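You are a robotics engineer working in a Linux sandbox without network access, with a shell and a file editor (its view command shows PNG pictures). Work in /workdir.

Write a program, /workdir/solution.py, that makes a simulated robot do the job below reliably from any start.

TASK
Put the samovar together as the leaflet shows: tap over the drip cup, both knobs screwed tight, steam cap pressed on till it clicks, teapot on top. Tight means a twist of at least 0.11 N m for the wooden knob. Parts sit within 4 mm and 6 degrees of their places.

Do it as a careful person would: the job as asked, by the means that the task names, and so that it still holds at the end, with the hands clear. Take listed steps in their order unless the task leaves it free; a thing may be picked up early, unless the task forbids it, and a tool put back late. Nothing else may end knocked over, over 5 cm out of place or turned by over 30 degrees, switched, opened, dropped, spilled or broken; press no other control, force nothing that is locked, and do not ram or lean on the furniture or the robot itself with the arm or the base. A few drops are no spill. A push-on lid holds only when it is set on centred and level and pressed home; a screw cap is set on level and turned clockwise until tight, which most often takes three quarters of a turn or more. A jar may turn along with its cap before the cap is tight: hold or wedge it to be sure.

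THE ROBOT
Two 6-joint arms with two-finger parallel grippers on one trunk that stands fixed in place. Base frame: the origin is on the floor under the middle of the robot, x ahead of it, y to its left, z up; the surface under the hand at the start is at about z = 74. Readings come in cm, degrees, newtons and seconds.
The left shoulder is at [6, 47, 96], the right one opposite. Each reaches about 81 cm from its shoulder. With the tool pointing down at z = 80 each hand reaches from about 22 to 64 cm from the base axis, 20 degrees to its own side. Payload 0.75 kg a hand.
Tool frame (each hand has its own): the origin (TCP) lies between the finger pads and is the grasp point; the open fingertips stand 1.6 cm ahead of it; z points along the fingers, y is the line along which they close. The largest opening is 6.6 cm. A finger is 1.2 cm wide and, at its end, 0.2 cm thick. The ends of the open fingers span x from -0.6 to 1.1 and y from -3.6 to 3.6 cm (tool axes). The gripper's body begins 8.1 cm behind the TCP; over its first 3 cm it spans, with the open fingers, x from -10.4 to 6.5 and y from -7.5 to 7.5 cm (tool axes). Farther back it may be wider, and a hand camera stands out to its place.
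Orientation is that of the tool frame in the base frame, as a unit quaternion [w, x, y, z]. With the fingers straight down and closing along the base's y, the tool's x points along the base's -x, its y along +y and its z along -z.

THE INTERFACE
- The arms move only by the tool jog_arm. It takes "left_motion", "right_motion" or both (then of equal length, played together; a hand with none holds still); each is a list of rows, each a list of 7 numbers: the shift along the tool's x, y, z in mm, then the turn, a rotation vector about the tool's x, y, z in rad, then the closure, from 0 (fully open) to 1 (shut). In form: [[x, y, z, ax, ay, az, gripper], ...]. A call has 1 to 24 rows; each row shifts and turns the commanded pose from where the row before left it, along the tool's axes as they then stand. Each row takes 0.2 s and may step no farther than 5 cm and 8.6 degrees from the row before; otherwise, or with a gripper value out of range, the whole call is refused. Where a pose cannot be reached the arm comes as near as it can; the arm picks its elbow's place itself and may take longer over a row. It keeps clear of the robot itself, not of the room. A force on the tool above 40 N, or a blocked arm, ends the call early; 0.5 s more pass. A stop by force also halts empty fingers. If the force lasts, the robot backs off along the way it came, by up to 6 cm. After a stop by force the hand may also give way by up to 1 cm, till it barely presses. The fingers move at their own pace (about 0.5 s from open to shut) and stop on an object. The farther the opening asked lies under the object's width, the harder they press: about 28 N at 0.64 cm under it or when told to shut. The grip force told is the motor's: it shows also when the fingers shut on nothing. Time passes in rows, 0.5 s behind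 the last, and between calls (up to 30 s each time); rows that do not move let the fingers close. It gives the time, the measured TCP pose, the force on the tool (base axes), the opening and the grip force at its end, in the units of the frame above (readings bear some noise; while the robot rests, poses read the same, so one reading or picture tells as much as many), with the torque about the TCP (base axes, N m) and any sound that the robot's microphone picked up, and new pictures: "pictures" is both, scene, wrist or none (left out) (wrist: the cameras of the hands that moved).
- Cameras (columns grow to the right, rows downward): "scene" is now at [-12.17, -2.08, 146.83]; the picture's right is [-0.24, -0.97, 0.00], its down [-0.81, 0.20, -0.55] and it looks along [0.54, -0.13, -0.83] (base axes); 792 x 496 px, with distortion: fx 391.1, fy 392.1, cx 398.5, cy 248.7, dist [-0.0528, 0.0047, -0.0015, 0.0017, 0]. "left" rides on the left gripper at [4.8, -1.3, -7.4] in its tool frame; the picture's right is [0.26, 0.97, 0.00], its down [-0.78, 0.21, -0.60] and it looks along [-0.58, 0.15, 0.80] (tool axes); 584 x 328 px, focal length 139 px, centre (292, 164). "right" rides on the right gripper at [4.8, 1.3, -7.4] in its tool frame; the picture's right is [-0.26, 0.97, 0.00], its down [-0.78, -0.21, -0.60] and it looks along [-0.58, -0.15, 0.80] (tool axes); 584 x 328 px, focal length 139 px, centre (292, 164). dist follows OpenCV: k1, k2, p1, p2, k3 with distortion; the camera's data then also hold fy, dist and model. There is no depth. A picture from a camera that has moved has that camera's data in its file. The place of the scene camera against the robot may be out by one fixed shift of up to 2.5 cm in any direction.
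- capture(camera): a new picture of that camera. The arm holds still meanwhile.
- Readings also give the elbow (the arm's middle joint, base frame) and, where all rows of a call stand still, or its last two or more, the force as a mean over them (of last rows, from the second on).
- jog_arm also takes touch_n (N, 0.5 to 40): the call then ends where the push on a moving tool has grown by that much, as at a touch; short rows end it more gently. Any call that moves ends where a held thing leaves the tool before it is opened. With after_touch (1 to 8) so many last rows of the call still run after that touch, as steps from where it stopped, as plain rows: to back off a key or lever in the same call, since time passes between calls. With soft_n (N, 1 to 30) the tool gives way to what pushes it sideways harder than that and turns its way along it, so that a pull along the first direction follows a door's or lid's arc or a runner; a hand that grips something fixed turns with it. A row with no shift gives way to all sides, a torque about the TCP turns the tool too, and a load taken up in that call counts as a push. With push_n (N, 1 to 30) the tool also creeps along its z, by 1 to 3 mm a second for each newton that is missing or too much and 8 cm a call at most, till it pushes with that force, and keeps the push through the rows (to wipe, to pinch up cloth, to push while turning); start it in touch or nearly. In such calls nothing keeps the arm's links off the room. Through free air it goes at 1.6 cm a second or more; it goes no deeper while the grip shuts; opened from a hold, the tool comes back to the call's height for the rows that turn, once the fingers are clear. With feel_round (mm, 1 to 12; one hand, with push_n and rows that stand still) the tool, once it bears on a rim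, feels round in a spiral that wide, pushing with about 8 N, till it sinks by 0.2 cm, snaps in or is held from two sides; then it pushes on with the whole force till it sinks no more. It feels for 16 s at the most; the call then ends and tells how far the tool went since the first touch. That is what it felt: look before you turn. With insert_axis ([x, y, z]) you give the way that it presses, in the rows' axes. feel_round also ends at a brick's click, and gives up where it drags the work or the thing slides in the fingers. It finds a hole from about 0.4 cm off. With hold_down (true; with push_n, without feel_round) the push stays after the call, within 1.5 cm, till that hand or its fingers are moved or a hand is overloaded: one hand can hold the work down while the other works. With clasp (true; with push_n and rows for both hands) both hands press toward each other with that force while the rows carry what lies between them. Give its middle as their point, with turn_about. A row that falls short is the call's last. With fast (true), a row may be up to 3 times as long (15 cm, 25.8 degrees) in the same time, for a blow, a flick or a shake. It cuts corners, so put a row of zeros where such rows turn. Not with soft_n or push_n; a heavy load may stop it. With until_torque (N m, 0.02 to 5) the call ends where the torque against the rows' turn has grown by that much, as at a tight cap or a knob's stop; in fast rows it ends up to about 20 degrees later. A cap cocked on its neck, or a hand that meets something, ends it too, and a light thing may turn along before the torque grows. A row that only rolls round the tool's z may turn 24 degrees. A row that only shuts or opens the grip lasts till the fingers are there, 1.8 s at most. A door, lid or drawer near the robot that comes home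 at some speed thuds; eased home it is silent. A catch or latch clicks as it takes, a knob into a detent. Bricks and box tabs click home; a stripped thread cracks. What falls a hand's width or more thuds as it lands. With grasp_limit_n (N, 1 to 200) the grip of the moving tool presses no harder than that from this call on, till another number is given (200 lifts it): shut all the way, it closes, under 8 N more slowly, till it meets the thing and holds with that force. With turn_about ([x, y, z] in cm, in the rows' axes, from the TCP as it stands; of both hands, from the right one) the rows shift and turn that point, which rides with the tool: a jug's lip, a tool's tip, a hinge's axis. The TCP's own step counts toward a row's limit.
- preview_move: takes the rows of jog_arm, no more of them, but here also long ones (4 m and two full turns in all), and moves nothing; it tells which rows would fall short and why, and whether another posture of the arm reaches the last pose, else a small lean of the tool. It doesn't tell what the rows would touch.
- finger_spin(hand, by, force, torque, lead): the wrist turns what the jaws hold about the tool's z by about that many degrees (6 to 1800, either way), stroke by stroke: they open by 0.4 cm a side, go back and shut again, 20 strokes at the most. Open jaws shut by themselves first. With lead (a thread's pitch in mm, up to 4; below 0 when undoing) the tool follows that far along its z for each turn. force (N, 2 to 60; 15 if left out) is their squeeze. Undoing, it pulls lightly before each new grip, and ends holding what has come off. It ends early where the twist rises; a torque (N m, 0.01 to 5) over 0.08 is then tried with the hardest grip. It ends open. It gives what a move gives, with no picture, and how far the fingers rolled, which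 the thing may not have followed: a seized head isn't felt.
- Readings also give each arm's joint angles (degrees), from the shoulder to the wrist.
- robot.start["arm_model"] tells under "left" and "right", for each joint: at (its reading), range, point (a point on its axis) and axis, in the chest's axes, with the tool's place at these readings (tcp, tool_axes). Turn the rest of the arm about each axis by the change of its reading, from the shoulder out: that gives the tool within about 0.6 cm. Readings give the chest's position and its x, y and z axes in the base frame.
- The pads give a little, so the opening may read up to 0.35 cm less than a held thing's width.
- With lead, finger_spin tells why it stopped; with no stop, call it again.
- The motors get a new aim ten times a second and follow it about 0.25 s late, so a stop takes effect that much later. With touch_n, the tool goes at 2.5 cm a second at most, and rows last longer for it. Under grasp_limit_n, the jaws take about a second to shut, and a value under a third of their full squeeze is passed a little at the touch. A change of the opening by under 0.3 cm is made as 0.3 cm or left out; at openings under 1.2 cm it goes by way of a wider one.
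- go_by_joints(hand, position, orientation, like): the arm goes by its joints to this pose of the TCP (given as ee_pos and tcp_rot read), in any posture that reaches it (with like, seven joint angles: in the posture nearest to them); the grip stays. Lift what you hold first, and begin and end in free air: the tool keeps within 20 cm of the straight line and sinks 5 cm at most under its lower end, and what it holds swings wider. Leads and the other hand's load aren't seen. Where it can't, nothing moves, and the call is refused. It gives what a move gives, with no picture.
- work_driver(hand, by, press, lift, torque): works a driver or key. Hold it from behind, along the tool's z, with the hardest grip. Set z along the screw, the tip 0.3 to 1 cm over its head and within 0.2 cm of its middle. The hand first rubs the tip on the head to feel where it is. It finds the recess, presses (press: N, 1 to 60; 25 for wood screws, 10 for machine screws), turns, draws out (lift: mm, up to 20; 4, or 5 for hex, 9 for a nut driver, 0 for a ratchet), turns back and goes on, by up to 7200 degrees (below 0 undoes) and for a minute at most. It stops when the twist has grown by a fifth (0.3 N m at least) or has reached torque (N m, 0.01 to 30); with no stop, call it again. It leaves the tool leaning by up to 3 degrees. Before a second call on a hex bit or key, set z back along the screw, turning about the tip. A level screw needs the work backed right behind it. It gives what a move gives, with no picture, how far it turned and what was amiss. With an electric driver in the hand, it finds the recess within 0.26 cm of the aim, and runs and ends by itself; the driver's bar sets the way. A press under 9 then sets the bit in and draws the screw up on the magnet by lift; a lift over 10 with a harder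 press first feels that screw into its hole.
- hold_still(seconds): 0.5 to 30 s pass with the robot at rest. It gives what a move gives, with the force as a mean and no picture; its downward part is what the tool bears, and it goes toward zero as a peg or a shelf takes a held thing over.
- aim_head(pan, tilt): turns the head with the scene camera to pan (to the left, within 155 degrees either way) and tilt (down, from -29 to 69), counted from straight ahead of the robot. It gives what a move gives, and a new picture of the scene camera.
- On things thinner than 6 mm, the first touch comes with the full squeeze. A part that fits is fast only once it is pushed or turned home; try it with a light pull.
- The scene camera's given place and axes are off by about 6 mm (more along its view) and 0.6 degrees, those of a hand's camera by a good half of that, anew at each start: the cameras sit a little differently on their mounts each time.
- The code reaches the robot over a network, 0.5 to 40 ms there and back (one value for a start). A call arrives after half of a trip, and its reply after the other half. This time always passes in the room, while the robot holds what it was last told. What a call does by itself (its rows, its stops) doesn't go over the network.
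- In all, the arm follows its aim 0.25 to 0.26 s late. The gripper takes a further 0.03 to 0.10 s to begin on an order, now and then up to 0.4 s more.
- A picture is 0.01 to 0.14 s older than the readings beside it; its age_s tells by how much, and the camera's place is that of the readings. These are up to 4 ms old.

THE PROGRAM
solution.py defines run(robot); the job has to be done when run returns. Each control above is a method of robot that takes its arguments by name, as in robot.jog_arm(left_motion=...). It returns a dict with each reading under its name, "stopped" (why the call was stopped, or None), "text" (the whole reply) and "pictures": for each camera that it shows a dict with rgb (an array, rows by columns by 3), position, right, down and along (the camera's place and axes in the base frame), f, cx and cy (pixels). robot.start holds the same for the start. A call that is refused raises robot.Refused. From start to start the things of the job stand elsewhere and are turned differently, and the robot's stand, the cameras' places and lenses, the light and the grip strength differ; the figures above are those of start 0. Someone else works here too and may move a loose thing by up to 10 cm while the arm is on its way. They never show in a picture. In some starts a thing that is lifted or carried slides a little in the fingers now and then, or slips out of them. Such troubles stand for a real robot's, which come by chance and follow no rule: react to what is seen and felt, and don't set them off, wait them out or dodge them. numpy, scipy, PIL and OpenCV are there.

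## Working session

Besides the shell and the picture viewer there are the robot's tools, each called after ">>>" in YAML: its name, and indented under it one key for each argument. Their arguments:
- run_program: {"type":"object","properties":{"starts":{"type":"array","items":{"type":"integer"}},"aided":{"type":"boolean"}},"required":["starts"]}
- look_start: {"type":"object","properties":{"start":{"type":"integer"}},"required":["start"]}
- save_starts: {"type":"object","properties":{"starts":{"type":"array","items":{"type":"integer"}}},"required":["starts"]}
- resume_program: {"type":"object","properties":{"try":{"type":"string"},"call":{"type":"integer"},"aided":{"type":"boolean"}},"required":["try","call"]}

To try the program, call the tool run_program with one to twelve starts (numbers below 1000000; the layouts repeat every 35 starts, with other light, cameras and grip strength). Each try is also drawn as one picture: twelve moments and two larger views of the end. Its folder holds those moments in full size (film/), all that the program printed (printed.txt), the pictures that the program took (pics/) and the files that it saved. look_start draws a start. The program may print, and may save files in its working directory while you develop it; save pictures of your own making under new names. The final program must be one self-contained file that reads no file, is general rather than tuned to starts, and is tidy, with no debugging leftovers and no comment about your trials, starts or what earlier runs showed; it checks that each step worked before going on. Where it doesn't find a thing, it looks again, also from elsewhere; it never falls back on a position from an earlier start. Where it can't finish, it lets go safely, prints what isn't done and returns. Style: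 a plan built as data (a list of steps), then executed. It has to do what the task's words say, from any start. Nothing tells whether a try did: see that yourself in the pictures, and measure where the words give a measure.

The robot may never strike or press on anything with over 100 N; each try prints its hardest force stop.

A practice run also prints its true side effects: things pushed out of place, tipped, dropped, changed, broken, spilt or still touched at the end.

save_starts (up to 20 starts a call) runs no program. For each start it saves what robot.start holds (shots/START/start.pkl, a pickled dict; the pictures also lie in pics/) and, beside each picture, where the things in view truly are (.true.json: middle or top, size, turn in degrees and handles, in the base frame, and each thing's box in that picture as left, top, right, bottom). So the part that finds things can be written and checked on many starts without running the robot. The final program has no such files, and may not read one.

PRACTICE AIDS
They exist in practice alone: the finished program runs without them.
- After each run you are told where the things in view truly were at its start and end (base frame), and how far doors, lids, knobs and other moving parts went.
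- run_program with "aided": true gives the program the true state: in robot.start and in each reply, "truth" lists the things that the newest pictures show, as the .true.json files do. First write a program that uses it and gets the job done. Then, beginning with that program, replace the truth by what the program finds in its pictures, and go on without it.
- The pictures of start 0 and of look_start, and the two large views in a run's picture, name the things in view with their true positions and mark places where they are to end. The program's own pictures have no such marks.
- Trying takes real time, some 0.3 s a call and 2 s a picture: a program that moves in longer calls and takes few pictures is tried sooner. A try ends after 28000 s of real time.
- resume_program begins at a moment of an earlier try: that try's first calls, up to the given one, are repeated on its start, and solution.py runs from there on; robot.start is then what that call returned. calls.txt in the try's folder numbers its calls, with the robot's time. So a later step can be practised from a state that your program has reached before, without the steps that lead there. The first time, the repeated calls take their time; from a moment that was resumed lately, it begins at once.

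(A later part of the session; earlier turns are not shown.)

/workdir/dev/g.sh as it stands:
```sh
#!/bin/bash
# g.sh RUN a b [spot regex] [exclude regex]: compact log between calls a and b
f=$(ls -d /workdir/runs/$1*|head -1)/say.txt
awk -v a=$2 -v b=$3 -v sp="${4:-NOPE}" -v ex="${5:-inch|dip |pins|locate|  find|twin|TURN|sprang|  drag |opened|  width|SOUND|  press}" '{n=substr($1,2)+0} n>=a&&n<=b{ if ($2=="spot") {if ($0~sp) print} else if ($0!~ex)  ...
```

```bash
cd /workdir/dev; for s in 203 208; do a=$(grep "STEP teapot t" ../runs/039_start$s/say.txt | head -1 | sed 's/\[//; s/\].*//'); ./g.sh 039_start$s $((a+14)) 2000 "teapot  |crown|ring lid" "inch|dip |pins|locate|twin|TURN|sprang|turn |yaw doubt|safe way|width|in hand|pick"| cut -c1-140 ; done
```

```text
[774] spot teapot ok d15 sh0.75 n130/126 sur0.4 [-0.07 0.05 0.04] [0.2 0.8 -0.5] tf [0.69 -0.07 0.04] yaw 1 tilt 1
[777] spot teapot ok d15 sh0.74 n130/127 sur0.1 [0.01 -0. 0.01] [-0. -0.2 -0.2] tf [0.37 0.26 0.12] yaw 1 tilt 1
[777] spot ring lid ok d25 sh0.99 n23/23 sur0.0 [0.03 0.02 0.04] [0.1 -0.1 -0.] tf [0.39 0.2 0.01] yaw 0 tilt 0
[779] spot teapot ok d15 sh0.74 n130/128 sur0.1 [0.01 0. 0.] [-0. -0.1 -0.4] tf [0.46 0.34 0.13] yaw 0 tilt 0
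[779] spot ring lid ok d23 sh0.99 n30/30 sur0.0 [-0. 0.03 0.01] [0.1 -0. 0.] tf [0.42 0.2 0.05] yaw 0 tilt 0
[787] settled [-0.03 -0.06 1.72 0.67 -0.3 0.06] T c [35.6, 1.7, 104.1] tilt 1 yaw -121.0 be [-0.42 -0.3 -0.09]
[792] poke [0. 0.] [-0.09 -0.01 0.76 -0.1 0.3 0.02] T c [35.6, 1.8, 103.2] tilt 0 yaw -121.0 be [-0.48 -0.35 -0.15]
[792] sunk 0.54
[793] spot teapot ok d15 sh0.75 n131/128 sur0.1 [-0. -0.01 0.01] [-0. -0.1 -0.4] tf [0.48 0.36 0.14] yaw 0 tilt 0
[793] spot ring lid ok d22 sh0.99 n36/37 sur0.1 [0. 0.04 -0.01] [0.1 -0. -0.] tf [0.42 0.19 0.06] yaw 0 tilt 0
[795] settled [-0.06 0.04 0.32 -0.01 -0.15 0.14] T c [35.6, 1.8, 102.7] tilt 0 yaw -121.0 be [-0.44 -0.3 -0.09]
[795] down [-0.06 0.04 0.32 -0.01 -0.15 0.14]
[797] opened [-0.02 -0.09 0.06 0.31 0.57 0.29]
[799] spot teapot ok d19 sh0.85 n148/147 sur0.7 [0.12 0.03 -0.27] [0.2 0.1 0.] tf [0.43 0.37 -0.04] yaw 1 tilt 0
[799] spot ring lid ok d25 sh0.99 n28/28 sur0.1 [0. 0.01 0.06] [0.1 -0. 0.] tf [0.42 0.21 -0.01] yaw 0 tilt 0
[799] placed teapot [0.04 0.05 0.15 0.19 -0.02 0.14] T c [35.7, 1.9, 102.3] tilt 0 yaw -120.0 be [-0.45 -0.39 0.14]
[802] spot teapot ok d67 sh0.78 n203/205 sur1.6 [-0.15 0.14 0.01] [0.1 0.1 0.6] tf [0.59 0.24 -0.16] yaw 0 tilt 0
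[802] spot ring lid ok d72 sh0.56 n273/155 sur1.0 [0.07 -0.02 -0.02] [0.2 0.3 -0.5] tf [0.36 0.23 0.07] yaw 1 tilt 0
[802] misfit teapot [-0.13 -0.05 0.05 -0.08 0.15 0.31] T c [35.7, 1.9, 102.3] tilt 0 yaw -120.0 be [-0.45 -0.3 0.04]
[802] STEP teapot lid t 1250.3
[802] LEG teapot lid right cost 1.5 True [26. -29. 74.] -> [35. 2. 106.] yaw 164 lean 0 tilt 30
[819] spot teapot ok d22 sh0.83 n49/48 sur0.5 [0.05 -0.08 0.03] [0.1 0.1 0.4] tf [0.39 0.37 -0.04] yaw 0 tilt 0
[819] spot ring lid ok d29 sh0.97 n48/49 sur0.2 [-0.06 0.01 0.05] [0. 0. -0.] tf [0.47 0.21 0.] yaw 1 tilt 0
[821] spot teapot ok d20 sh0.64 n56/57 sur0.4 [0.03 0.03 -0.1] [-0. 0.1 0.4] tf [0.41 0.27 0.09] yaw 0 tilt 0
[821] spot ring lid ok d27 sh0.97 n44/45 sur0.2 [-0.05 0.04 0.04] [0.1 0.1 -0.] tf [0.47 0.18 0.02] yaw 1 tilt 0
[822] settled [-0.01 -0.07 1.06 0.68 -0.34 -0.01] T c [35.7, 1.8, 108.2] tilt 1 yaw -133.0 be [-0.38 -0.16 0.16]
[830] poke [0. 0.] [0.24 0.36 0.17 0.03 -0.36 0.04] T c [35.9, 2.2, 107.3] tilt 1 yaw -133.0 be [-0.33 -0.13 0.17]
[830] sunk 0.43
[830] down [0.24 0.36 0.17 0.03 -0.36 0.04]
[832] opened [0.09 0.04 0.44 0.7 0.05 -0.36]
[834] spot teapot ok d24 sh0.81 n64/64 sur0.9 [0.15 0.12 0.06] [0.2 0.1 0.2] tf [0.47 0.37 -0.06] yaw 0 tilt 0
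[834] spot ring lid ok d30 sh0.88 n72/70 sur2.5 [-0.2 -0.09 0.02] [-0.1 0.3 0.] tf [0.62 0.31 0.03] yaw 1 tilt 0
[834] placed teapot lid [0.29 0.14 0. -0.03 -0.04 -0.05] T c [35.9, 2.1, 107.2] tilt 0 yaw -133.0 be [-0.21 -0.23 0.08]
[834] misfit teapot lid [-0.26 0.18 0. 0.04 0.02 -74.67] T c [35.9, 2.1, 107.2] tilt 0 yaw -133.0 be [-0.21 -0.23 0.08]
[838] spot teapot ok d67 sh0.74 n129/128 sur2.9 [-0.05 0.14 0.08] [-0.1 -0.3 0.1] tf [0.61 0.32 -0.06] yaw 0 tilt 0
[838] spot ring lid ok d72 sh0.57 n274/155 sur0.7 [0.05 -0. -0.01] [0.1 0.3 -0.4] tf [0.37 0.22 0.06] yaw 1 tilt 0
[838] misfit teapot [-0.24 -0.01 -0.01 -0.24 0.02 0.46] T c [35.9, 2.1, 102.3] tilt 0 yaw -120.0 be [-0.55 -0.42 -0.03]
[830] spot teapot BAD d13 sh0.41 n135/141 sur0.7 [0.02 -0.08 0.07] [0.2 0. -0.9] tf [0.44 -0.24 -0.05] yaw 1 tilt 0
[830] spot teapot BAD d13 sh0.41 n135/142 sur0.5 [0.03 -0.08 0.08] [0.2 0. -0.9] tf [0.44 -0.24 -0.06] yaw 1 tilt 0
[830] spot teapot ok d13 sh0.41 n135/142 sur0.7 [0.03 -0.08 0.08] [0.2 0. -0.9] tf [0.44 -0.24 -0.06] yaw 1 tilt 0
[833] spot teapot BAD d13 sh0.43 n137/137 sur4.6 [-0.03 -0.01 -0.47] [0.2 -0.1 -0.1] tf [0.54 -0.16 0.08] yaw 1 tilt 0
[833] spot teapot BAD d13 sh0.43 n137/137 sur0.5 [-0.04 -0.02 -0.48] [0.1 0. -0.1] tf [0.55 -0.15 0.09] yaw 1 tilt 0
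[833] spot teapot ok d13 sh0.43 n137/137 sur4.6 [-0.03 -0.01 -0.47] [0.2 -0.1 -0.1] tf [0.54 -0.16 0.08] yaw 1 tilt 0
[835] spot teapot BAD d13 sh0.43 n138/139 sur0.8 [0.06 0.07 -0.09] [0.4 -0.5 -0.1] tf [0.49 -0.19 0.06] yaw 0 tilt 0
[835] spot teapot BAD d13 sh0.43 n139/139 sur0.1 [0.07 0.08 -0.09] [0.5 -0.5 -0.] tf [0.48 -0.2 0.06] yaw 0 tilt 0
[835] spot teapot ok d13 sh0.43 n138/139 sur0.8 [0.06 0.07 -0.09] [0.4 -0.5 -0.1] tf [0.49 -0.19 0.06] yaw 0 tilt 0
[848] settled [0.08 -0.1 1.92 0.21 0.11 0.1] T c [40.1, 11.8, 104.2] tilt 1 yaw 100.0 be [-0.52 0.14 -0.02]
[854] poke [0. 0.] [0.14 -0.27 0.28 -1.22 1.08 -0.02] T c [40.2, 11.7, 102.5] tilt 2 yaw 100.0 be [-0.56 0.07 0.05]
[854] sunk 1.02
[855] spot teapot BAD d13 sh0.44 n138/138 sur0.4 [-0.03 -0. -0.07] [-0.1 0.2 0.1] tf [0.59 -0.07 0.03] yaw 1 tilt 2
[855] spot teapot BAD d13 sh0.45 n139/138 sur0.2 [-0.03 0.01 -0.09] [-0.2 0.3 0.3] tf [0.59 -0.08 0.04] yaw 1 tilt 2
[855] spot teapot ok d13 sh0.44 n138/138 sur0.4 [-0.03 -0. -0.07] [-0.1 0.2 0.1] tf [0.59 -0.07 0.03] yaw 1 tilt 2
[860] settled [0.02 0.04 0.16 -0.57 0.36 0.12] T c [40.1, 12.0, 102.5] tilt 1 yaw 100.0 be [-0.58 0.08 -0.07]
[860] down [0.02 0.04 0.16 -0.57 0.36 0.12]
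[862] opened [0.17 0.11 0.43 -0.17 0.4 0.57]
[864] spot teapot ok d16 sh0.71 n137/140 sur0.4 [0.06 0.15 -0.15] [0.7 -0.2 0.] tf [0.52 -0.13 0.02] yaw 1 tilt 0
[864] placed teapot [0.06 0.16 0.07 0.06 0.15 0.14] T c [40.1, 12.1, 102.3] tilt 0 yaw 100.0 be [-0.54 0.1 0.04]
[867] spot teapot ok d72 sh0.79 n194/186 sur0.2 [-0. 0. 0.07] [-0.1 -0.3 0.1] tf [0.55 -0.1 -0.1] yaw 1 tilt 0
[867] spot ring lid ok d76 sh0.70 n311/156 sur0.8 [0.04 0.09 -0.03] [-0. 0.1 -0.] tf [0.29 -0.12 0.1] yaw 0 tilt 0
[867] spot crown BAD d74 sh0.05 n22/21 sur0.0 [-0.01 -0.01 -0.02] [0.1 -0.1 0.] tf [0.31 -0.15 0.04] yaw -170 tilt 0
[867] misfit teapot [0.1 -0.11 0.09 0.01 0.01 0.19] T c [40.1, 12.1, 102.3] tilt 0 yaw 100.0 be [-0.51 0.09 0.06]
[867] STEP teapot lid t 1424.5
[867] LEG teapot lid right cost 3.3 True [62. -43. 74.] -> [40. 12. 106.] yaw 114 lean 0 tilt 54
[885] spot teapot ok d18 sh0.79 n122/122 sur0.1 [-0.03 0.07 -0.] [0.1 0. 0.3] tf [0.49 -0.16 0.01] yaw 1 tilt 0
[887] spot teapot ok d16 sh0.60 n117/117 sur0.0 [-0. -0. -0.02] [-0.1 0.1 -0.] tf [0.46 -0.1 0.03] yaw 1 tilt 0
[891] settled [-0.05 -0.11 1.05 0.39 -0.21 0.03] T c [40.0, 11.9, 108.2] tilt 1 yaw -42.0 be [-0.37 0.12 0.14]
[904] poke [0. 0.] [0.22 0.26 0.12 0.02 -0.16 0.24] T c [40.3, 12.3, 107.3] tilt 1 yaw -42.0 be [-0.4 0.09 0.11]
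[904] sunk 0.48
[904] down [0.22 0.26 0.12 0.02 -0.16 0.24]
[906] opened [0.08 0.16 -0. -0.59 0.69 0.32]
[908] spot teapot ok d18 sh0.82 n47/46 sur0.1 [0. 0.06 0.02] [0.1 0.1 0.] tf [0.55 -0.16 -0.01] yaw 1 tilt 0
[908] placed teapot lid [0.07 0.12 0.01 0.03 0. 0.23] T c [40.1, 12.1, 107.2] tilt 0 yaw -42.0 be [-0.34 0.15 0.1]
[908] misfit teapot lid [0.11 -0.09 0.01 -0.01 -0.03 15.15] T c [40.1, 12.1, 107.2] tilt 0 yaw -42.0 be [-0.34 0.15 0.1]
[911] spot teapot ok d72 sh0.76 n123/123 sur0.6 [-0.03 0.06 0.05] [0.1 -0.1 -0.1] tf [0.58 -0.17 -0.04] yaw 1 tilt 0
[911] spot ring lid ok d76 sh0.70 n312/156 sur0.3 [0.03 0.03 -0.03] [0. 0.1 -0.] tf [0.29 -0.11 0.09] yaw 0 tilt 0
[911] spot crown BAD d74 sh0.05 n22/22 sur0.0 [-0. 0. -0.] [-0. -0. 0.] tf [0.39 -0.17 0.01] yaw -170 tilt 0
[911] misfit teapot [0.14 -0.18 0.02 0.04 -0. 0.18] T c [40.2, 12.1, 102.3] tilt 0 yaw 100.0 be [-0.55 0.14 0.]
```

```bash
cd /workdir/dev; cp -r src src_ctx14a; wc -l src/*; cat src/90_hands.py
```

```text
    12 src/00_head.py
    89 src/10_geometry.py
    69 src/20_kinematics.py
    74 src/30_marks.py
   182 src/40_vision.py
   130 src/50_parts.py
    38 src/55_hand.py
   137 src/60_belief.py
   125 src/65_room.py
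   172 src/70_arm.py
    61 src/75_grips.py
   154 src/77_finder.py
    22 src/78_plan.py
   211 src/80_rig.py
   112 src/82_survey.py
   311 src/85_planner.py
   122 src/88_approach.py
   304 src/90_hands.py
   170 src/95_job.py
  2495 total
# ---------------------------------------------------------------- handling

ON_TABLE, HELD_BY = spread(50, .03, .2, 500), spread(.2, 50, 500, 500)
RELEASE_HEIGHTS = {'drop': .35, 'rest': .25, 'centre': .25, 'stand': -.15}  # cm over the seat
STROKE = 170.  # degrees that the wrist rolls either way
FREE_TURN, MOST_TURN = 1950, 2900  # degrees
RISING, TIGHT = .04, .155  # N m beyond the wrist's friction
LEAN_PER_TWIST = 1.8  # cm for a N m
SCREW_PUSH = .25  # cm by which the hand aims under the knob while it turns it
HARDEST_PRESS = 32.  # N
LEAN_PER_PUSH = .025  # cm for a N
UNPRESSED = .3  # cm that a cap stands over its seat before it snaps on
SHUT = .12  # cm of opening under which the fingers are empty


class Worker(Planner):
    """Picks parts up, carries them and sets them down, looking before each touch."""

    def __init__(self, robot):
        super().__init__(robot)
        self.held = None

    def forget(self, name):
        """Give up what is believed of a part, so that it is searched for anew; one that bears others stays under them."""
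        if not self.belief.riders(name):
            self.belief.hang(name, None)
            self.known = [other for other in self.known if other != name]

    def rest_on_seat(self, name):
        """Take it as known that a part is down on its seat, however it is turned."""
        step = STEPS[name]
        seat = raised(self.seat(name), THREAD * (step.finish == 'screw'))
        seat = seat @ turn(Z, turn_from(seat, self.belief.pose(name)))
        self.belief.pin(name, step.onto, seat, spread(50 if step.finish == 'centre' else .15, .05, 1, 500))

    def lose(self, name):
        """A part has left the fingers: it lies in its seat if it was just over that, else who knows where."""
        step = STEPS[name]
        offset = (self.belief.pose(name) - self.seat(name))[:3, 3] if step.onto in self.done else np.full(3, np.inf)
        if norm(offset[:2]) < 1.5 and offset[2] < step.depth + 1:
            self.belief.hang(name, step.onto)
            self.belief.loosen(name, spread(.4, 3, 5, 3))
            self.rest_on_seat(name)
        else:
            self.belief.hang(name, None)
            self.forget(name)

    def confirm(self, hand, name):
        """Look whether a part that has left the fingers lies where it is believed; in doubt, with the head too."""
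        if self.look(hand, name) is False and not self.belief.riders(name):
            say('UNCONFIRMED', name)  #dev
            if not self.overlook(name):
                if self.belief.parents[name]:
                    self.last_seats[name] = self.belief.offsets[name]
                self.forget(name)
                raise Trouble(f'the {name} is not where it was left')

    def check(self, hand, name):
        """Look, and insist that a part on the table is about where it was believed."""
        before = self.belief.pose(name)
        if not self.look(hand, name) and not self.belief.parents[name]:
            self.forget(name)
            raise Trouble(f'the {name} does not show where it was')
        moved = between(before, self.belief.pose(name))
        if norm(moved[:2]) > 2 or norm(moved[3:]) > .2:
            raise Trouble(f'the {name} has moved')

    def grasp(self, name, leg):
        arm, grips, belief = self.arms[leg.hand], leg.grips, self.belief

        def tool(height=0.):
            return raised(belief.pose(name) @ leg.grip, height)

        if self.missing():
            raise Trouble('lost sight of ' + ', '.join(self.missing()))
        self.failed.append(tool())
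        arm.set_fingers(grips.opening)
        self.go(leg.hand, belief.readings_for(leg.hand, tool(grips.rise + 1)))
        self.check(leg.hand, name)
        arm.glide(tool(grips.rise - 2))
        self.check(leg.hand, name)
        arm.settle(tool(grips.rise - 2), PAD, across=.13, up=.3)
        arm.glide(tool(.1))
        arm.settle(tool(), PAD, across=.15, tries=6)
        say('  pick', name, leg.hand, 'miss', between(arm.tool, tool()), arm.joints, true_gap(self, name))  #dev
        self.handled.add(name)
        if norm(between(arm.tool, tool())[:3]) > .8:
            raise Trouble(f'the hand does not get at the {name}')
        arm.bear(0)
        width = arm.set_fingers(0)
        say('  width', width)  #dev
        if not max(grips.width - .6, SHUT) < width < grips.width + 1:
            self.forget(name)
            raise Trouble(f'the fingers missed the {name}')
        self.failed.pop()
        self.last_seats.pop(name, None)
        belief.hang(name, leg.hand)
        belief.loosen(name, spread(.15, .1, 1.5, 1.5))

    def drag(self, name, leg):
        """Turn a part on its seat, or slide it on the table, bearing some of its weight."""
        arm, belief, under = self.arms[leg.hand], self.belief, self.belief.parents[name]
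        place = inv(belief.pose(under)) @ leg.goal
        self.grasp(name, leg)
        leg = leg._replace(goal=belief.pose(under) @ place)
        arm.bear(min(leg.grips.load, 2 if under else HEAVY))
        for share in (0, .8, .5):
            behind = (arm.aim - arm.aims_for(arm.joints)) * [1, 0, 0, 1, 0, 1] * share
            step = between(belief.pose(name), leg.goal)
            count = int(max(norm(step[:2]), 15 * abs(step[5])) / .6) + 2
            poses = slid(belief.pose(name), leg.goal, np.arange(1, count + 1) / count) @ inv(belief.offsets[name])
            for piece in np.array_split(poses, count // 12 + 1):
                arm.send(arm.aims_for(np.array([belief.readings_for(leg.hand, pose) for pose in piece])) + behind)
                say('  drag', between(leg.goal, belief.pose(name)) * [1, 1, 1, 57, 57, 57], self.reply[leg.hand + '_width'], self.reply[leg.hand + '_contact_force'])  #dev
        belief.loosen(name, spread(.1, .1, 1, 2) if under else spread(.4, .2, 1, 6))
        if under == 'urn':
            belief.loosen(under, spread(.05, .02, .2, 6))
        self.let_go(name, leg, under)
        if under:
            self.rest_on_seat(name)
        self.look(leg.hand, name)
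        say('  dragged', between(leg.goal, belief.pose(name)) * [1, 1, 1, 57, 57, 57], true_gap(self, name))  #dev

    def lift(self, name, leg):
        arm, belief = self.arms[leg.hand], self.belief
        lifted = raised(arm.tool, 3)
        belief.loads[leg.hand] = leg.grips.load
        arm.bear(leg.grips.load)
        for _ in range(3):
            if arm.tool[2, 3] < lifted[2, 3] - .7:
                arm.glide(lifted)
        self.held = name, leg
        point = apply(belief.pose(name) @ leg.grip, PAD[None])[0]
        belief.gauge(name, leg.hand, point, arm.tool[:3, 1], (arm.tool[:3, 3] - point) @ arm.tool[:3, 1], .04)
        if PARTS[name].turns != ANY_TURN:
            squared = belief.turn_doubt(name, leg.hand) < (20 if PARTS[name].shape is KEY else 4.5)
            belief.loosen(name, spin(belief.pose(name), 20 if squared else 8))
            if squared:
                belief.align(name, leg.hand, arm.tool @ inv(leg.grip), .8)
        self.watch(leg.hand, name, 0)
        say('  in hand', between(inv(leg.grip), belief.offsets[name]) * [1, 1, 1, 57, 57, 57], true_gap(self, name))  #dev

    def fasten(self, name):
        """Take it as known that a part is fixed on its seat."""
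        self.held = None
        self.belief.enter(name, shift(STEPS[name].seat), spread(.02, .04, .2, .1), STEPS[name].onto)

    def screw(self, name, leg, free_turn):
        """Turn a knob on its stud: by whole strokes for free_turn degrees, then little by little till it is tight.

        Each new grip is centred on the stud. The twist would turn the lid along, so the hand leans the other way as it grows.
        """
        arm, lid = self.arms[leg.hand], self.belief.pose(STEPS[name].onto)
        self.fasten(name)
        self.belief.loosen(STEPS[name].onto, spread(.1, .02, .2, 20))
        self.belief.loosen('urn', spread(.05, .02, .2, 4))
        arm.bear(0)
        toward = inv(jacobian(chain(leg.hand, arm.joints)))[:5, :3]
        against = unit(np.cross(Z, arm.tool[:3, 3] - lid[:3, 3]))
        stud = np.r_[arm.tool[:2, 3], min(arm.tool[2, 3], (self.seat(name) @ leg.grip)[2, 3] + THREAD - .2)]
        easy, turned, twists, twist = arm.aim[:5], 0, [], 0
        while twist < TIGHT:
            if turned > MOST_TURN:
                self.belief.hang(name, leg.hand)
                self.held = name, leg
                raise Trouble(f'the {name} does not get tight')
            if arm.aim[5] > STROKE - (60 if twist > RISING else 5):
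                arm.send(np.r_[easy, arm.aim[5] - 7 * twist][None])
                place = arm.tool[:3, 3] if twist > RISING else stud - Z * PITCH * turned / 360
                arm.set_fingers(leg.grips.width + 1)
                arm.roll(-STROKE)
                say('  sprang', arm.tool[:3, 3] - place)  #dev
                easy = easy + .7 * toward @ (place - arm.tool[:3, 3])
                arm.settle(shift(place - arm.tool[:3, 3]) @ arm.tool, across=.17, up=.3)
                if arm.set_fingers(0) < leg.grips.width - .6:
                    self.forget(name)
                    raise Trouble(f'the {name} has come off its stud')
            step = min(STROKE - arm.aim[5], 3 if twist > RISING else max(free_turn - turned, 6))
            pushing = easy + toward @ (against * LEAN_PER_TWIST * twist * (twist > RISING) - Z * SCREW_PUSH)
            if step > 6:
                arm.roll(arm.aim[5] + step, pushing, until_torque=2 * TIGHT)
            else:
                arm.roll(arm.aim[5] + step, pushing)
            turned += step
            easy = easy + toward @ against * ((stud - arm.tool[:3, 3]) @ against) * min(step / 60, .4)
            twists.append(self.reply[leg.hand + '_wrist_torque'][2])
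            twist = np.mean(twists[-3:]) - min(np.median(twists), .05)
            if twist > RISING or step > 6: say(f'  TURN {turned:.0f} {twists[-1]} {twist:.3f}', self.reply[leg.hand + '_contact_force'], arm.tool[:3, 3] - self.belief.pose(name)[:3, 3], self.reply[leg.hand + '_width'])  #dev
        self.fastened.append(name)

    def press(self, name, hand):
        """Push a cap down with the tips of the shut fingers, harder and harder, till a snap is heard.

        The push would tip the urn, so the hand leans toward its middle as the push grows.
        """
        arm, snaps = self.arms[hand], self.snaps
        self.look(hand)
        arm.set_fingers(0)
        tip = np.array([.18 - np.clip(3 * arm.tool[2, 0], -.5, .5), 0, 1.6])
        top = self.seat(name)[:3, 3] + Z * (PARTS[name].shape.height + UNPRESSED)
        start = arm.before_dip(shift(top - apply(arm.tool, tip[None])[0]) @ arm.tool, .62)
        arm.glide(start)
        arm.settle(start, tip, .1, .2)
        arm.dip(1.5, resistance=4)
        touching, place, leaning = arm.joints, arm.tool[:3, 3], 0
        inward = unit((self.belief.pose('urn')[:3, 3] - top) * [1, 1, 0])
        toward = inv(jacobian(chain(hand, touching)))[:, :3] @ inward
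        for push in np.arange(8, 1.6 * HARDEST_PRESS, 2):
            if self.snaps == snaps and arm.upthrust < HARDEST_PRESS and apply(arm.tool, tip[None])[0, 2] > top[2] - .8:
                leaning += .5 * (place - arm.tool[:3, 3]) @ inward
                arm.bear(-push, touching + toward * (leaning + LEAN_PER_PUSH * (push - 8)))
                say('  press', arm.upthrust, arm.tool[2, 3], self.reply[hand + '_contact_force'], apply(arm.tool, tip[None])[0] - top)  #dev
        arm.bear(0, touching)
        arm.glide(raised(arm.tool, 3), free=False)
        arm.set_fingers(PARTS[name].grips[0].opening)
        self.belief.loosen('urn', spread(.05, .02, .2, 2))
        if self.snaps == snaps:
            raise Trouble(f'the {name} does not click')

    def let_go(self, name, leg, onto):
        arm, belief = self.arms[leg.hand], self.belief
        self.held = None
        if belief.parents[name] == leg.hand:
            belief.hang(name, onto)
            belief.loosen(name, spread(.2, .15, 2, 1))
        else:
            belief.pin(name, leg.hand, shift((arm.tool @ inv(leg.grip) - belief.pose(name))[:3, 3]) @ belief.pose(name), HELD_BY)
        if onto is None:
            belief.pin(name, None, leg.goal, ON_TABLE)
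        belief.loads[leg.hand] = 0
        arm.bear(0)
        arm.set_fingers(min(self.reply[leg.hand + '_width'] + 1.1, leg.grips.opening))
        say('  opened', between(belief.pose(name) @ leg.grip, arm.tool) * [1, 1, 1, 57, 57, 57])  #dev
        arm.glide(raised(arm.tool, leg.grips.rise), pace=.5, free=False)

    def deliver(self, name, leg):
        """Take the held part to the leg's end, and leave it there."""
        belief, snaps = self.belief, self.snaps
        step = STEPS[name] if leg.final else Step(name, None, None, 0., 'stand')
        place, thread = inv(belief.pose(step.onto)) @ leg.goal, THREAD * (step.finish == 'screw')
        approach = Approach(self, leg.hand, name, step.onto, raised(place, thread), step.depth - thread)
        self.go(leg.hand, belief.readings_for(leg.hand, approach.tool(step.depth + 2.5)))
        approach.watch(.1)
        if step.finish == 'screw':
            approach.catch_thread()
            self.screw(name, leg, FREE_TURN)
        elif step.finish == 'press':
            approach.insert()
        else:
            approach.set_down(RELEASE_HEIGHTS[step.finish], step.finish == 'centre')
        say('  down', between(approach.goal, belief.pose(name)) * [1, 1, 1, 57, 57, 57])  #dev
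        felt_home = leg.final and approach.height < .5 and PARTS[name].shape.radius < SMALL
        self.let_go(name, leg, step.onto)
        if felt_home and name not in self.fastened:
            self.rest_on_seat(name)
        if step.finish == 'press':
            if self.snaps == snaps:
                self.press(name, leg.hand)
            self.fasten(name)
            self.fastened.append(name)
        (self.look if felt_home else self.confirm)(leg.hand, step.onto if name in self.fastened else name)
        say('  placed', name, between(approach.goal, belief.pose(name)) * [1, 1, 1, 57, 57, 57], true_gap(self, name))  #dev

    def screw_on(self, name, leg):
        """Finish a knob that was left on its stud."""
        self.grasp(name, leg)
        self.screw(name, leg, 0)
        self.let_go(name, leg, STEPS[name].onto)
        self.look(leg.hand, STEPS[name].onto)

    def carry(self, name, leg):
        """Take a part along one leg of its way. A wide one will hide its seat, so that is looked at first."""
        say('LEG', name, leg.hand, f'cost {leg.cost:.1f}', leg.final, self.belief.pose(name)[:3, 3].round(), '->', leg.goal[:3, 3].round(), f'yaw {heading(leg.goal[:3, 0]):.0f} lean {lean(leg.goal):.0f} tilt {180 - lean(leg.goal @ leg.grip):.0f}')  #dev
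        onto = STEPS[name].onto if leg.final else None
        place = inv(self.belief.pose(onto)) @ leg.goal
        if onto and PARTS[name].shape.radius > 6 and not self.belief.parents[name]:
            self.go(leg.hand, self.belief.readings_for(leg.hand, raised(leg.goal @ leg.grip, STEPS[name].depth + 1)))
            self.look(leg.hand)
        if onto and self.foot_astray():
            raise Trouble('the foot has moved')
        self.grasp(name, leg)
        self.lift(name, leg)
        self.deliver(name, leg._replace(goal=self.belief.pose(onto) @ place))

    def recover(self):
        """After trouble: get both hands empty and clear of all things."""
        for hand, arm in self.arms.items():
            name, leg = self.held if self.held and self.held[1].hand == hand else (None, None)
            width, lost = self.reply[hand + '_width'], []
            if name and width < max(leg.grips.width - .6, SHUT):
                name = self.held = None
            if not name:
                lost = [part for part in PARTS if self.belief.parents.get(part) == hand]
                for part in lost:
                    self.lose(part)
                self.belief.loads[hand] = arm.load = 0
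                if width < WIDEST - .3:
                    arm.set_fingers(min(width + 1.5, WIDEST))
            if clearance(*arm_balls(hand, arm.joints, hand_balls(width)), self.things()) < 2 or arm.adrift:
                arm.glide(raised(arm.tool, 6), free=False)
            if name:
                self.deliver(name, self.leg_aside(name, leg))
            for part in set(lost) & set(self.known):
                self.confirm(hand, part)
```

```bash
cd /workdir/dev; cat src/80_rig.py src/82_survey.py
```

```text
# ---------------------------------------------------------------- rig

PARKED = {hand: solve(hand, shift(26, SHOULDERS[hand][1], 109) @ DOWN) for hand in HANDS}
MODEL_ERROR = spread(.035, .05, .3, .3)
SLIPPED, PUSHED = spread(.6, .6, 6, 6), spread(2, .03, .2, 8)
SHOWN, FAINT = .45, .35  # the shares of its marks from which a part counts as seen, at once or where no other pose fits better
SMALL = 4.  # the radius under which a picture tells little of a part in the hand or on its seat


class Rig:
    """The robot's arms and cameras, and what they have shown so far."""

    def __init__(self, robot):
        self.robot, self.belief, self.reply = robot, Belief(), robot.start
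        self.known, self.fastened, self.twins, self.handled, self.snaps = [], [], {}, set(), 0
        for hand in HANDS:
            self.belief.read(hand, read_joints(robot.start, hand))
            mount = inv(read_pose(robot.start, hand)) @ Picture(robot.start['pictures'][hand]).pose
            self.belief.enter(hand + ' camera', mount, spread(.3, .35, .25, .25), hand)
        self.arms = {hand: Arm(hand, self.call, self.belief) for hand in HANDS}

    def call(self, control, **arguments):
        try:
            self.reply = getattr(self.robot, control)(**arguments)
        except self.robot.Refused as refusal:
            raise Trouble(f'a move was refused: {refusal}') from None
        self.snaps += any(sound in (self.reply.get('heard') or '') for sound in ('snap', 'click'))
        for hand in HANDS:
            self.belief.read(hand, read_joints(self.reply, hand))
        record(self, control, arguments)  #dev
        return self.reply

    def enter(self, name, offset, doubt, parent=None):
        self.belief.enter(name, offset, doubt, parent)
        self.known = [other for other in PARTS if other in self.known or other == name]

    def things(self, without=()):
        return [(PARTS[name].shape, self.belief.pose(name)) for name in self.known if name not in without]

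    def play(self, name, slide, swing):
        """The covariance of a held part's slip between the pads, by so many cm and degrees."""
        pads = self.belief.pose(self.belief.parents[name]) @ shift(PAD)
        x, y, z = pads[:3, :3].T
        swinging = one_way(np.cross(y, self.belief.pose(name)[:3, 3] - pads[:3, 3]), y) * np.radians(swing) ** 2
        return one_way(x * slide, 0, 0, 0) + one_way(z * slide, 0, 0, 0) + swinging

    def picture(self, source):
        """A new picture of the scene camera or of a hand's, with the robot itself masked."""
        shot = self.robot.capture(camera=source)
        record_shot(self, shot)  #dev
        picture = Picture(shot['pictures'][source], self.belief.pose(source + ' camera'))
        picture.camera = source + ' camera'
        if source in HANDS:
            for hull, side in itertools.product(FINGER_HULLS, (1, -1)):
                corners = apply(self.arms[source].tool, (np.array(hull) + Y * self.reply[source + '_width'] / 2) * [1, side, 1])
                cv2.fillConvexPoly(picture.free, cv2.convexHull(np.clip(picture.project(corners), -3e3, 3e3).astype(np.int32)), 0)
            picture.free = cv2.erode(picture.free, np.ones((5, 5)))
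            picture.free[285:] = 0
        hide_platform(picture)
        balls = [ball for hand in HANDS if hand != source for ball in zip(*arm_balls(hand, self.arms[hand].joints, hand_balls(WIDEST)))]
        return covered(picture, [(Shape(0, [], [(0, 0, radius, -radius, radius)]), shift(middle)) for middle, radius in balls])

    def calibrate(self, hand, data):
        """Learn where a hand's camera sits from a picture of its open fingers."""
        picture = Picture(data)
        picture.camera = hand + ' camera'
        self.spot(picture, hand, finger_shape(hand), needed=.6)

    def spot(self, picture, name, shape, starts=None, needed=SHOWN, slack=np.zeros((6, 6))):
        """Fit a thing from the best of starts, or near where it is believed; slack is the covariance of an unnoticed move.

        Returns the share of its marks that show, and learns from the fit if that is over needed. None: it is out of view.
        """
        picture.pose, prior = self.belief.pose(picture.camera), self.belief.pose(name)
        screens = self.things([name])
        count = len(placed_marks(picture, shape, prior, screens)[0])
        if count < 18:
            return None
        doubt = self.belief.relation(name, picture.camera)[1]
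        loose = 3 * (doubt + slack) + 4 * MODEL_ERROR
        fits = [refine(picture, shape, start, prior, loose, screens)
                for start in starts or likely_poses(picture, shape, prior, doubt + slack, screens)]
        pose, information, share, seen = max(fits, key=lambda fit: fit[2] * min(fit[3], count))
        error = MODEL_ERROR + one_way((prior - picture.pose)[:3, 3] * (.003 + .025 / shape.radius), 0, 0, 0)
        if shape is KEY:
            error = error + spin(prior, 5)
        if shape in (URN, LID, TEAPOT) and seen:
            looks, screens, turned, plain = self.find_turn(picture, name, pose, loose)
            if not plain:
                turned, error = pose, error + spin(prior, 50)
            elif abs(turn_from(prior, turned)) > 1.5 + 2.5 * np.degrees(np.sqrt(doubt[5, 5])):
                slack = slack + spin(prior, turn_from(prior, turned))
                loose = 3 * (doubt + slack) + 4 * MODEL_ERROR
            say('    turn', name, plain, f'{turn_from(prior, turned):.1f}')  #dev
            pose, information, share, seen = refine(picture, looks, turned, prior, loose, screens, ROUNDS[2:])
        step = between(prior, pose)
        surprise = step @ inv(loose) @ step
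        trace_spot(self, picture, picture.camera, name, shape, screens, pose, step, share, seen, count, surprise, share > needed and seen > .6 * count and surprise < 12)  #dev
        if seen < .6 * count or surprise > 12:
            return 0.
        if share > needed:
            blur = inv(np.eye(6) + information @ error)
            if slack.any():
                self.belief.loosen(name, slack)
            self.belief.learn(name, picture.camera, blur @ information, blur @ (information + inv(loose)) @ step)
        return share

    def find_turn(self, picture, name, pose, doubt):
        """For a nearly round part: the shape to fit, what may hide it, its pose as best turned, and whether plainly so."""
        shape = PARTS[name].shape
        if shape is not LID:
            return shape, self.things([name]), *best_fitted_turn(picture, shape, pose, self.things([name]))
        knobs = [knob for knob in self.fastened if STEPS[knob].finish == 'screw']
        studs, screens = [STEPS[knob].seat[:2] for knob in knobs], self.things([name, *knobs])
        turned, plain = best_turn(picture, lid_pins(studs), pose, np.clip(80 * np.sqrt(doubt[5, 5]), 16, 50), screens)
        if plain:
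            return lid_pins(studs, LID_RINGS.edges), screens, turned, True
        return LID_RINGS, self.things([name]), pose, False

    def weigh_twin(self, picture, name):
        """Gather evidence on whether a part on the table stands as believed or the other way round."""
        shape, pose = PARTS[name].shape, self.belief.pose(name)
        picture.pose, poses = self.belief.pose(picture.camera), [pose, swung(shape, pose, 180)]
        if shape is LID:
            poses[1] = best_turn(picture, lid_pins(), poses[1], 165, self.things([name]))[0]
        fits = [refine(picture, shape, start, start, spread(.5, .1, 1, 3), self.things([name]))[2:] for start in poses]
        if max(share for share, _ in fits) > .45:
            self.twins[name] += evidence(*fits[0]) - evidence(*fits[1])
            say('    twin', name, self.twins[name])  #dev
        if self.twins[name] < 0:
            self.belief.enter(name, poses[1], spread(.5, .03, .2, 4))
            self.twins[name] *= -1
        if self.twins[name] > 40:
            del self.twins[name]

    def find(self, picture, name, middle=(50, 0), span=66):
        """Search a picture for a part on the table, and take it up into the belief."""
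        part, picture.pose = PARTS[name], self.belief.pose(picture.camera)
        self.known = [other for other in self.known if other != name]
        say('   find', name)  #dev
        rests = part.rests + part.falls * (name in self.handled)
        found = locate(covered(picture, self.things([name, *self.belief.riders(name)])), tones(picture), part, rests, middle, span)
        if found:
            fitted, resting = found
            faceless = part.turns == ANY_TURN and lean(resting) < 45
            self.enter(name, resting, spread(2, .03, .2, .1 if faceless else 8))
            self.spot(picture, name, part.shape, [fitted], needed=.3)
            if part.turns == ONE_WAY or lean(resting) > 45:
                self.twins[name] = 0.
                self.weigh_twin(picture, name)
        return bool(found)

    def gone(self, picture, name, share):
        """Whether a part on the table is plainly not where it was believed."""
        shape, pose, others = PARTS[name].shape, self.belief.pose(name), self.things([name])
        if shape is FOOT and share < .1 and 'urn' not in self.belief.riders(name):
            if len(placed_marks(picture, shape, pose, others)[0]) > 60:
                return True
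        return share <= SHOWN and vanished(covered(picture, others), tones(picture), shape, pose)

    def study(self, picture):
        """Learn from all parts in a picture; tells for each the share of its marks that show where it was believed."""
        eye, zoom = picture.pose[:3, 3], picture.focal[0] / 139
        reach = {name: norm(self.belief.pose(name)[:3, 3] - eye) / zoom for name in self.known}
        order = sorted(self.known, key=lambda name: reach[name] / PARTS[name].shape.radius ** .5)
        shares = {name: self.spot(picture, name, PARTS[name].shape) for name in order if reach[name] < 25 + 5 * PARTS[name].shape.radius}
        for name, share in shares.items():
            if share is None or self.belief.parents[name]:
                continue
            if self.gone(picture, name, share):
                say('VANISHED', name)  #dev
                shares[name] = float(self.find(picture, name, self.belief.pose(name)[:2, 3], 14))
            elif name in self.twins:
                self.weigh_twin(picture, name)
        return shares

    def look(self, source, name=None):
        """Learn from a new picture; tells whether the named part shows where it was believed or nearby. None: it is out of view."""
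        picture = self.picture(source)
        share = self.study(picture).get(name)
        if share is None:
            return None
        if share > SHOWN or name not in self.known:
            return bool(share > SHOWN)
        shape, parent = PARTS[name].shape, self.belief.parents[name]
        if parent in HANDS:
            moved = self.spot_slipped(picture, name, share)
        elif parent and shape.radius < SMALL and share > FAINT:
            return True
        else:
            moved = (self.spot(picture, name, shape, needed=.55, slack=SLIPPED if parent else PUSHED) or 0) > .55
        if moved or (shape.radius > SMALL or not parent) and (self.spot(picture, name, shape, needed=FAINT) or 0) > FAINT:
            return True
        return not parent and self.find(picture, name, self.belief.pose(name)[:2, 3], 14)

    def spot_slipped(self, picture, name, share):
        """Whether a held part shows better than by this share once it is taken to have slid or swung between the pads."""
        shape, pose, pads = PARTS[name].shape, self.belief.pose(name), self.belief.pose(self.belief.parents[name]) @ shift(PAD)
        slides = np.array([shift(x, 0, z) for x, z in itertools.product((-.5, 0, .5), repeat=2)])
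        guesses, needed = [(shape, slides, .4, 2)], .58
        if shape is CAP:
            guesses += [(CAP_BEFORE_BRASS, slides[[4]], .1, 1), (CAP_BEFORE_BRASS, slides, .4, 2)]
        if shape.radius > SMALL:
            guesses, needed = [(shape, np.vstack([slides, turn(Y, range(-32, 33, 4))]), .4, 16)], max(share + .08, .4)
        return any((self.spot(picture, name, looks, list(pads @ slips @ inv(pads) @ pose), needed, self.play(name, slide, swing)) or 0) > needed
                   for looks, slips, slide, swing in guesses)

    def watch(self, hand, name, creep):
        """Look at a held part, which may have crept by about so much in the fingers. False: a big one does not show."""
        self.belief.loosen(name, self.play(name, creep, 10 * creep))
        return self.look(hand, name) is not False or PARTS[name].shape.radius < SMALL or bool(self.look('scene', name))
# ---------------------------------------------------------------- survey

# Places of the tool, pointing down, and the headings in which the left hand looks from them; the right one
# takes their mirror images. The second lot serves only while a part is missing.
VANTAGES = [[(31, 22, 100, -90), (40, 32, 101, 0)], [(32, 16, 100, 90), (50, 22, 102, -100), (44, 20, 102, 120), (28, 4, 101, 0)]]
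RESTING_ARM = Shape(50, [], [(0, 0, 17, 0, 50)])


class Surveyor(Rig):
    """Moves the arms through free air, and finds the parts and the table's edges."""

    def __init__(self, robot):
        super().__init__(robot)
        self.table, self.last_seats = np.zeros((0, 2)), {}

    def missing(self):
        return [name for name in PARTS if name not in self.known and name != 'leaflet']

    def park(self, hand):
        if abs(self.arms[hand].joints - PARKED[hand]).max() > 5:
            self.go_alone(hand, PARKED[hand])

    def overlook(self, name=None):
        """Look with the head, with both arms out of its view."""
        for hand in HANDS:
            self.park(hand)
        return self.look('scene', name)

    def go(self, hand, joints):
        """Bring an arm to these readings on a clear path, with the other arm parked."""
        other = HANDS[hand == 'left']
        self.park(other)
        self.go_alone(hand, joints, [(RESTING_ARM, shift(20, SHOULDERS[other][1], 100))])

    def go_alone(self, hand, joints, extra=()):
        arm, balls, errors = self.arms[hand], hand_balls(self.reply[hand + '_width']), self.belief.flaws[hand][LASTING]
        held = [name for name in self.belief.riders(hand) if name in self.known]
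        for name in held:
            own = shape_balls(PARTS[name].shape)
            balls = np.vstack([balls, np.c_[apply(inv(arm.tool) @ self.belief.pose(name), own[:, :3]), own[:, 3]]])
        route = Route(hand, arm.joints + errors, joints + errors, balls, arm.load, self.things(held) + list(extra))
        way = held and route.safe_way(lambda tools: self.risk(held[0], tools)) or route.short_way()
        if not way:
            raise Trouble(f'no clear path for the {hand} arm')
        arm.travel([stretch - errors for stretch in way])

    def table_margins(self, points):
        """How far inside the table's edges, and ahead of the platform, each set of points lies."""
        margins = points[..., 0].min(-1) - PLATFORM_FRONT
        for corner, (x, y) in zip(self.table, unit(np.roll(self.table, -1, 0) - self.table)):
            margins = np.minimum(margins, (points @ [-y, x, 0]).min(-1) - corner @ [-y, x])
        return margins

    def risk(self, name, tools):
        """How bad a fall of the held part would be from each tool pose: from high up, near the table's edge, onto something."""
        shape, places = PARTS[name].shape, (tools @ self.belief.offsets[name])[..., None, :3, 3]
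        heights = (places[..., 0, 2] - TABLE).clip(0)
        onto_things = clearance(places * [1, 1, 0] + Z * (TABLE + 2), np.array([min(shape.radius, 8)]), self.things([name]), False) < 1
        return 1 + heights / 4 + 8 * np.exp(-self.table_margins(places).clip(-5) / (4 + heights / 3)) + 2 * onto_things

    def wake(self):
        """Bring the arms out of the head's view, and turn it to the table."""
        for hand in HANDS:
            self.calibrate(hand, self.robot.start['pictures'][hand])
            self.arms[hand].jump(PARKED[hand])
        head = Picture(self.call('aim_head', pan=0, tilt=50)['pictures']['scene'])
        self.belief.enter('scene camera', head.pose, spread(1.3, 1.3, .6, .6))

    def note_leaflet(self, picture):
        picture.pose = self.belief.pose(picture.camera)
        pose = locate_leaflet(picture, tones(picture))
        if pose is not None:
            self.enter('leaflet', pose, spread(1, .1, .1, 2))

    def note_table(self, picture, reach):
        picture.pose = self.belief.pose(picture.camera)
        points = np.vstack([self.table, table_points(picture, tones(picture), reach)])
        self.table = cv2.convexHull(points.astype(np.float32))[:, 0].astype(float)

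    def scan(self, picture):
        self.study(picture)
        for name in self.missing():
            self.find(picture, name)

    def survey(self):
        """Look with the head, then with the hands, till every part is found; one that was left on its seat may still be there."""
        first = not len(self.table)
        for hand in HANDS:
            self.park(hand)
        pictures = [self.picture('scene')]
        if first:
            self.note_leaflet(pictures[0])
        self.scan(pictures[0])
        for places, hand in itertools.product(VANTAGES, HANDS):
            side = np.sign(SHOULDERS[hand][1])
            for x, y, z, yaw in places:
                joints = solve(hand, shift(x, y * side, z) @ turn(Z, yaw * side) @ DOWN)
                wanted = self.missing() or first and places is VANTAGES[0]
                if wanted and clearance(*arm_balls(hand, joints, hand_balls(WIDEST)), self.things()) > 3:
                    self.go(hand, joints)
                    pictures.append(self.picture(hand))
                    self.scan(pictures[-1])
                    self.note_table(pictures[-1], 1.7)
        if first:
            self.note_leaflet(pictures[0])
            self.note_table(pictures[0], 2.1)
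        for name in self.missing():
            if name in self.last_seats:
                print(f'The {name} shows nowhere else, so it is taken to be on its seat.')
                self.enter(name, self.last_seats[name], spread(.15, .05, 1, 2), STEPS[name].onto)
        if self.missing():
            raise Trouble('not found: ' + ', '.join(self.missing()))
```

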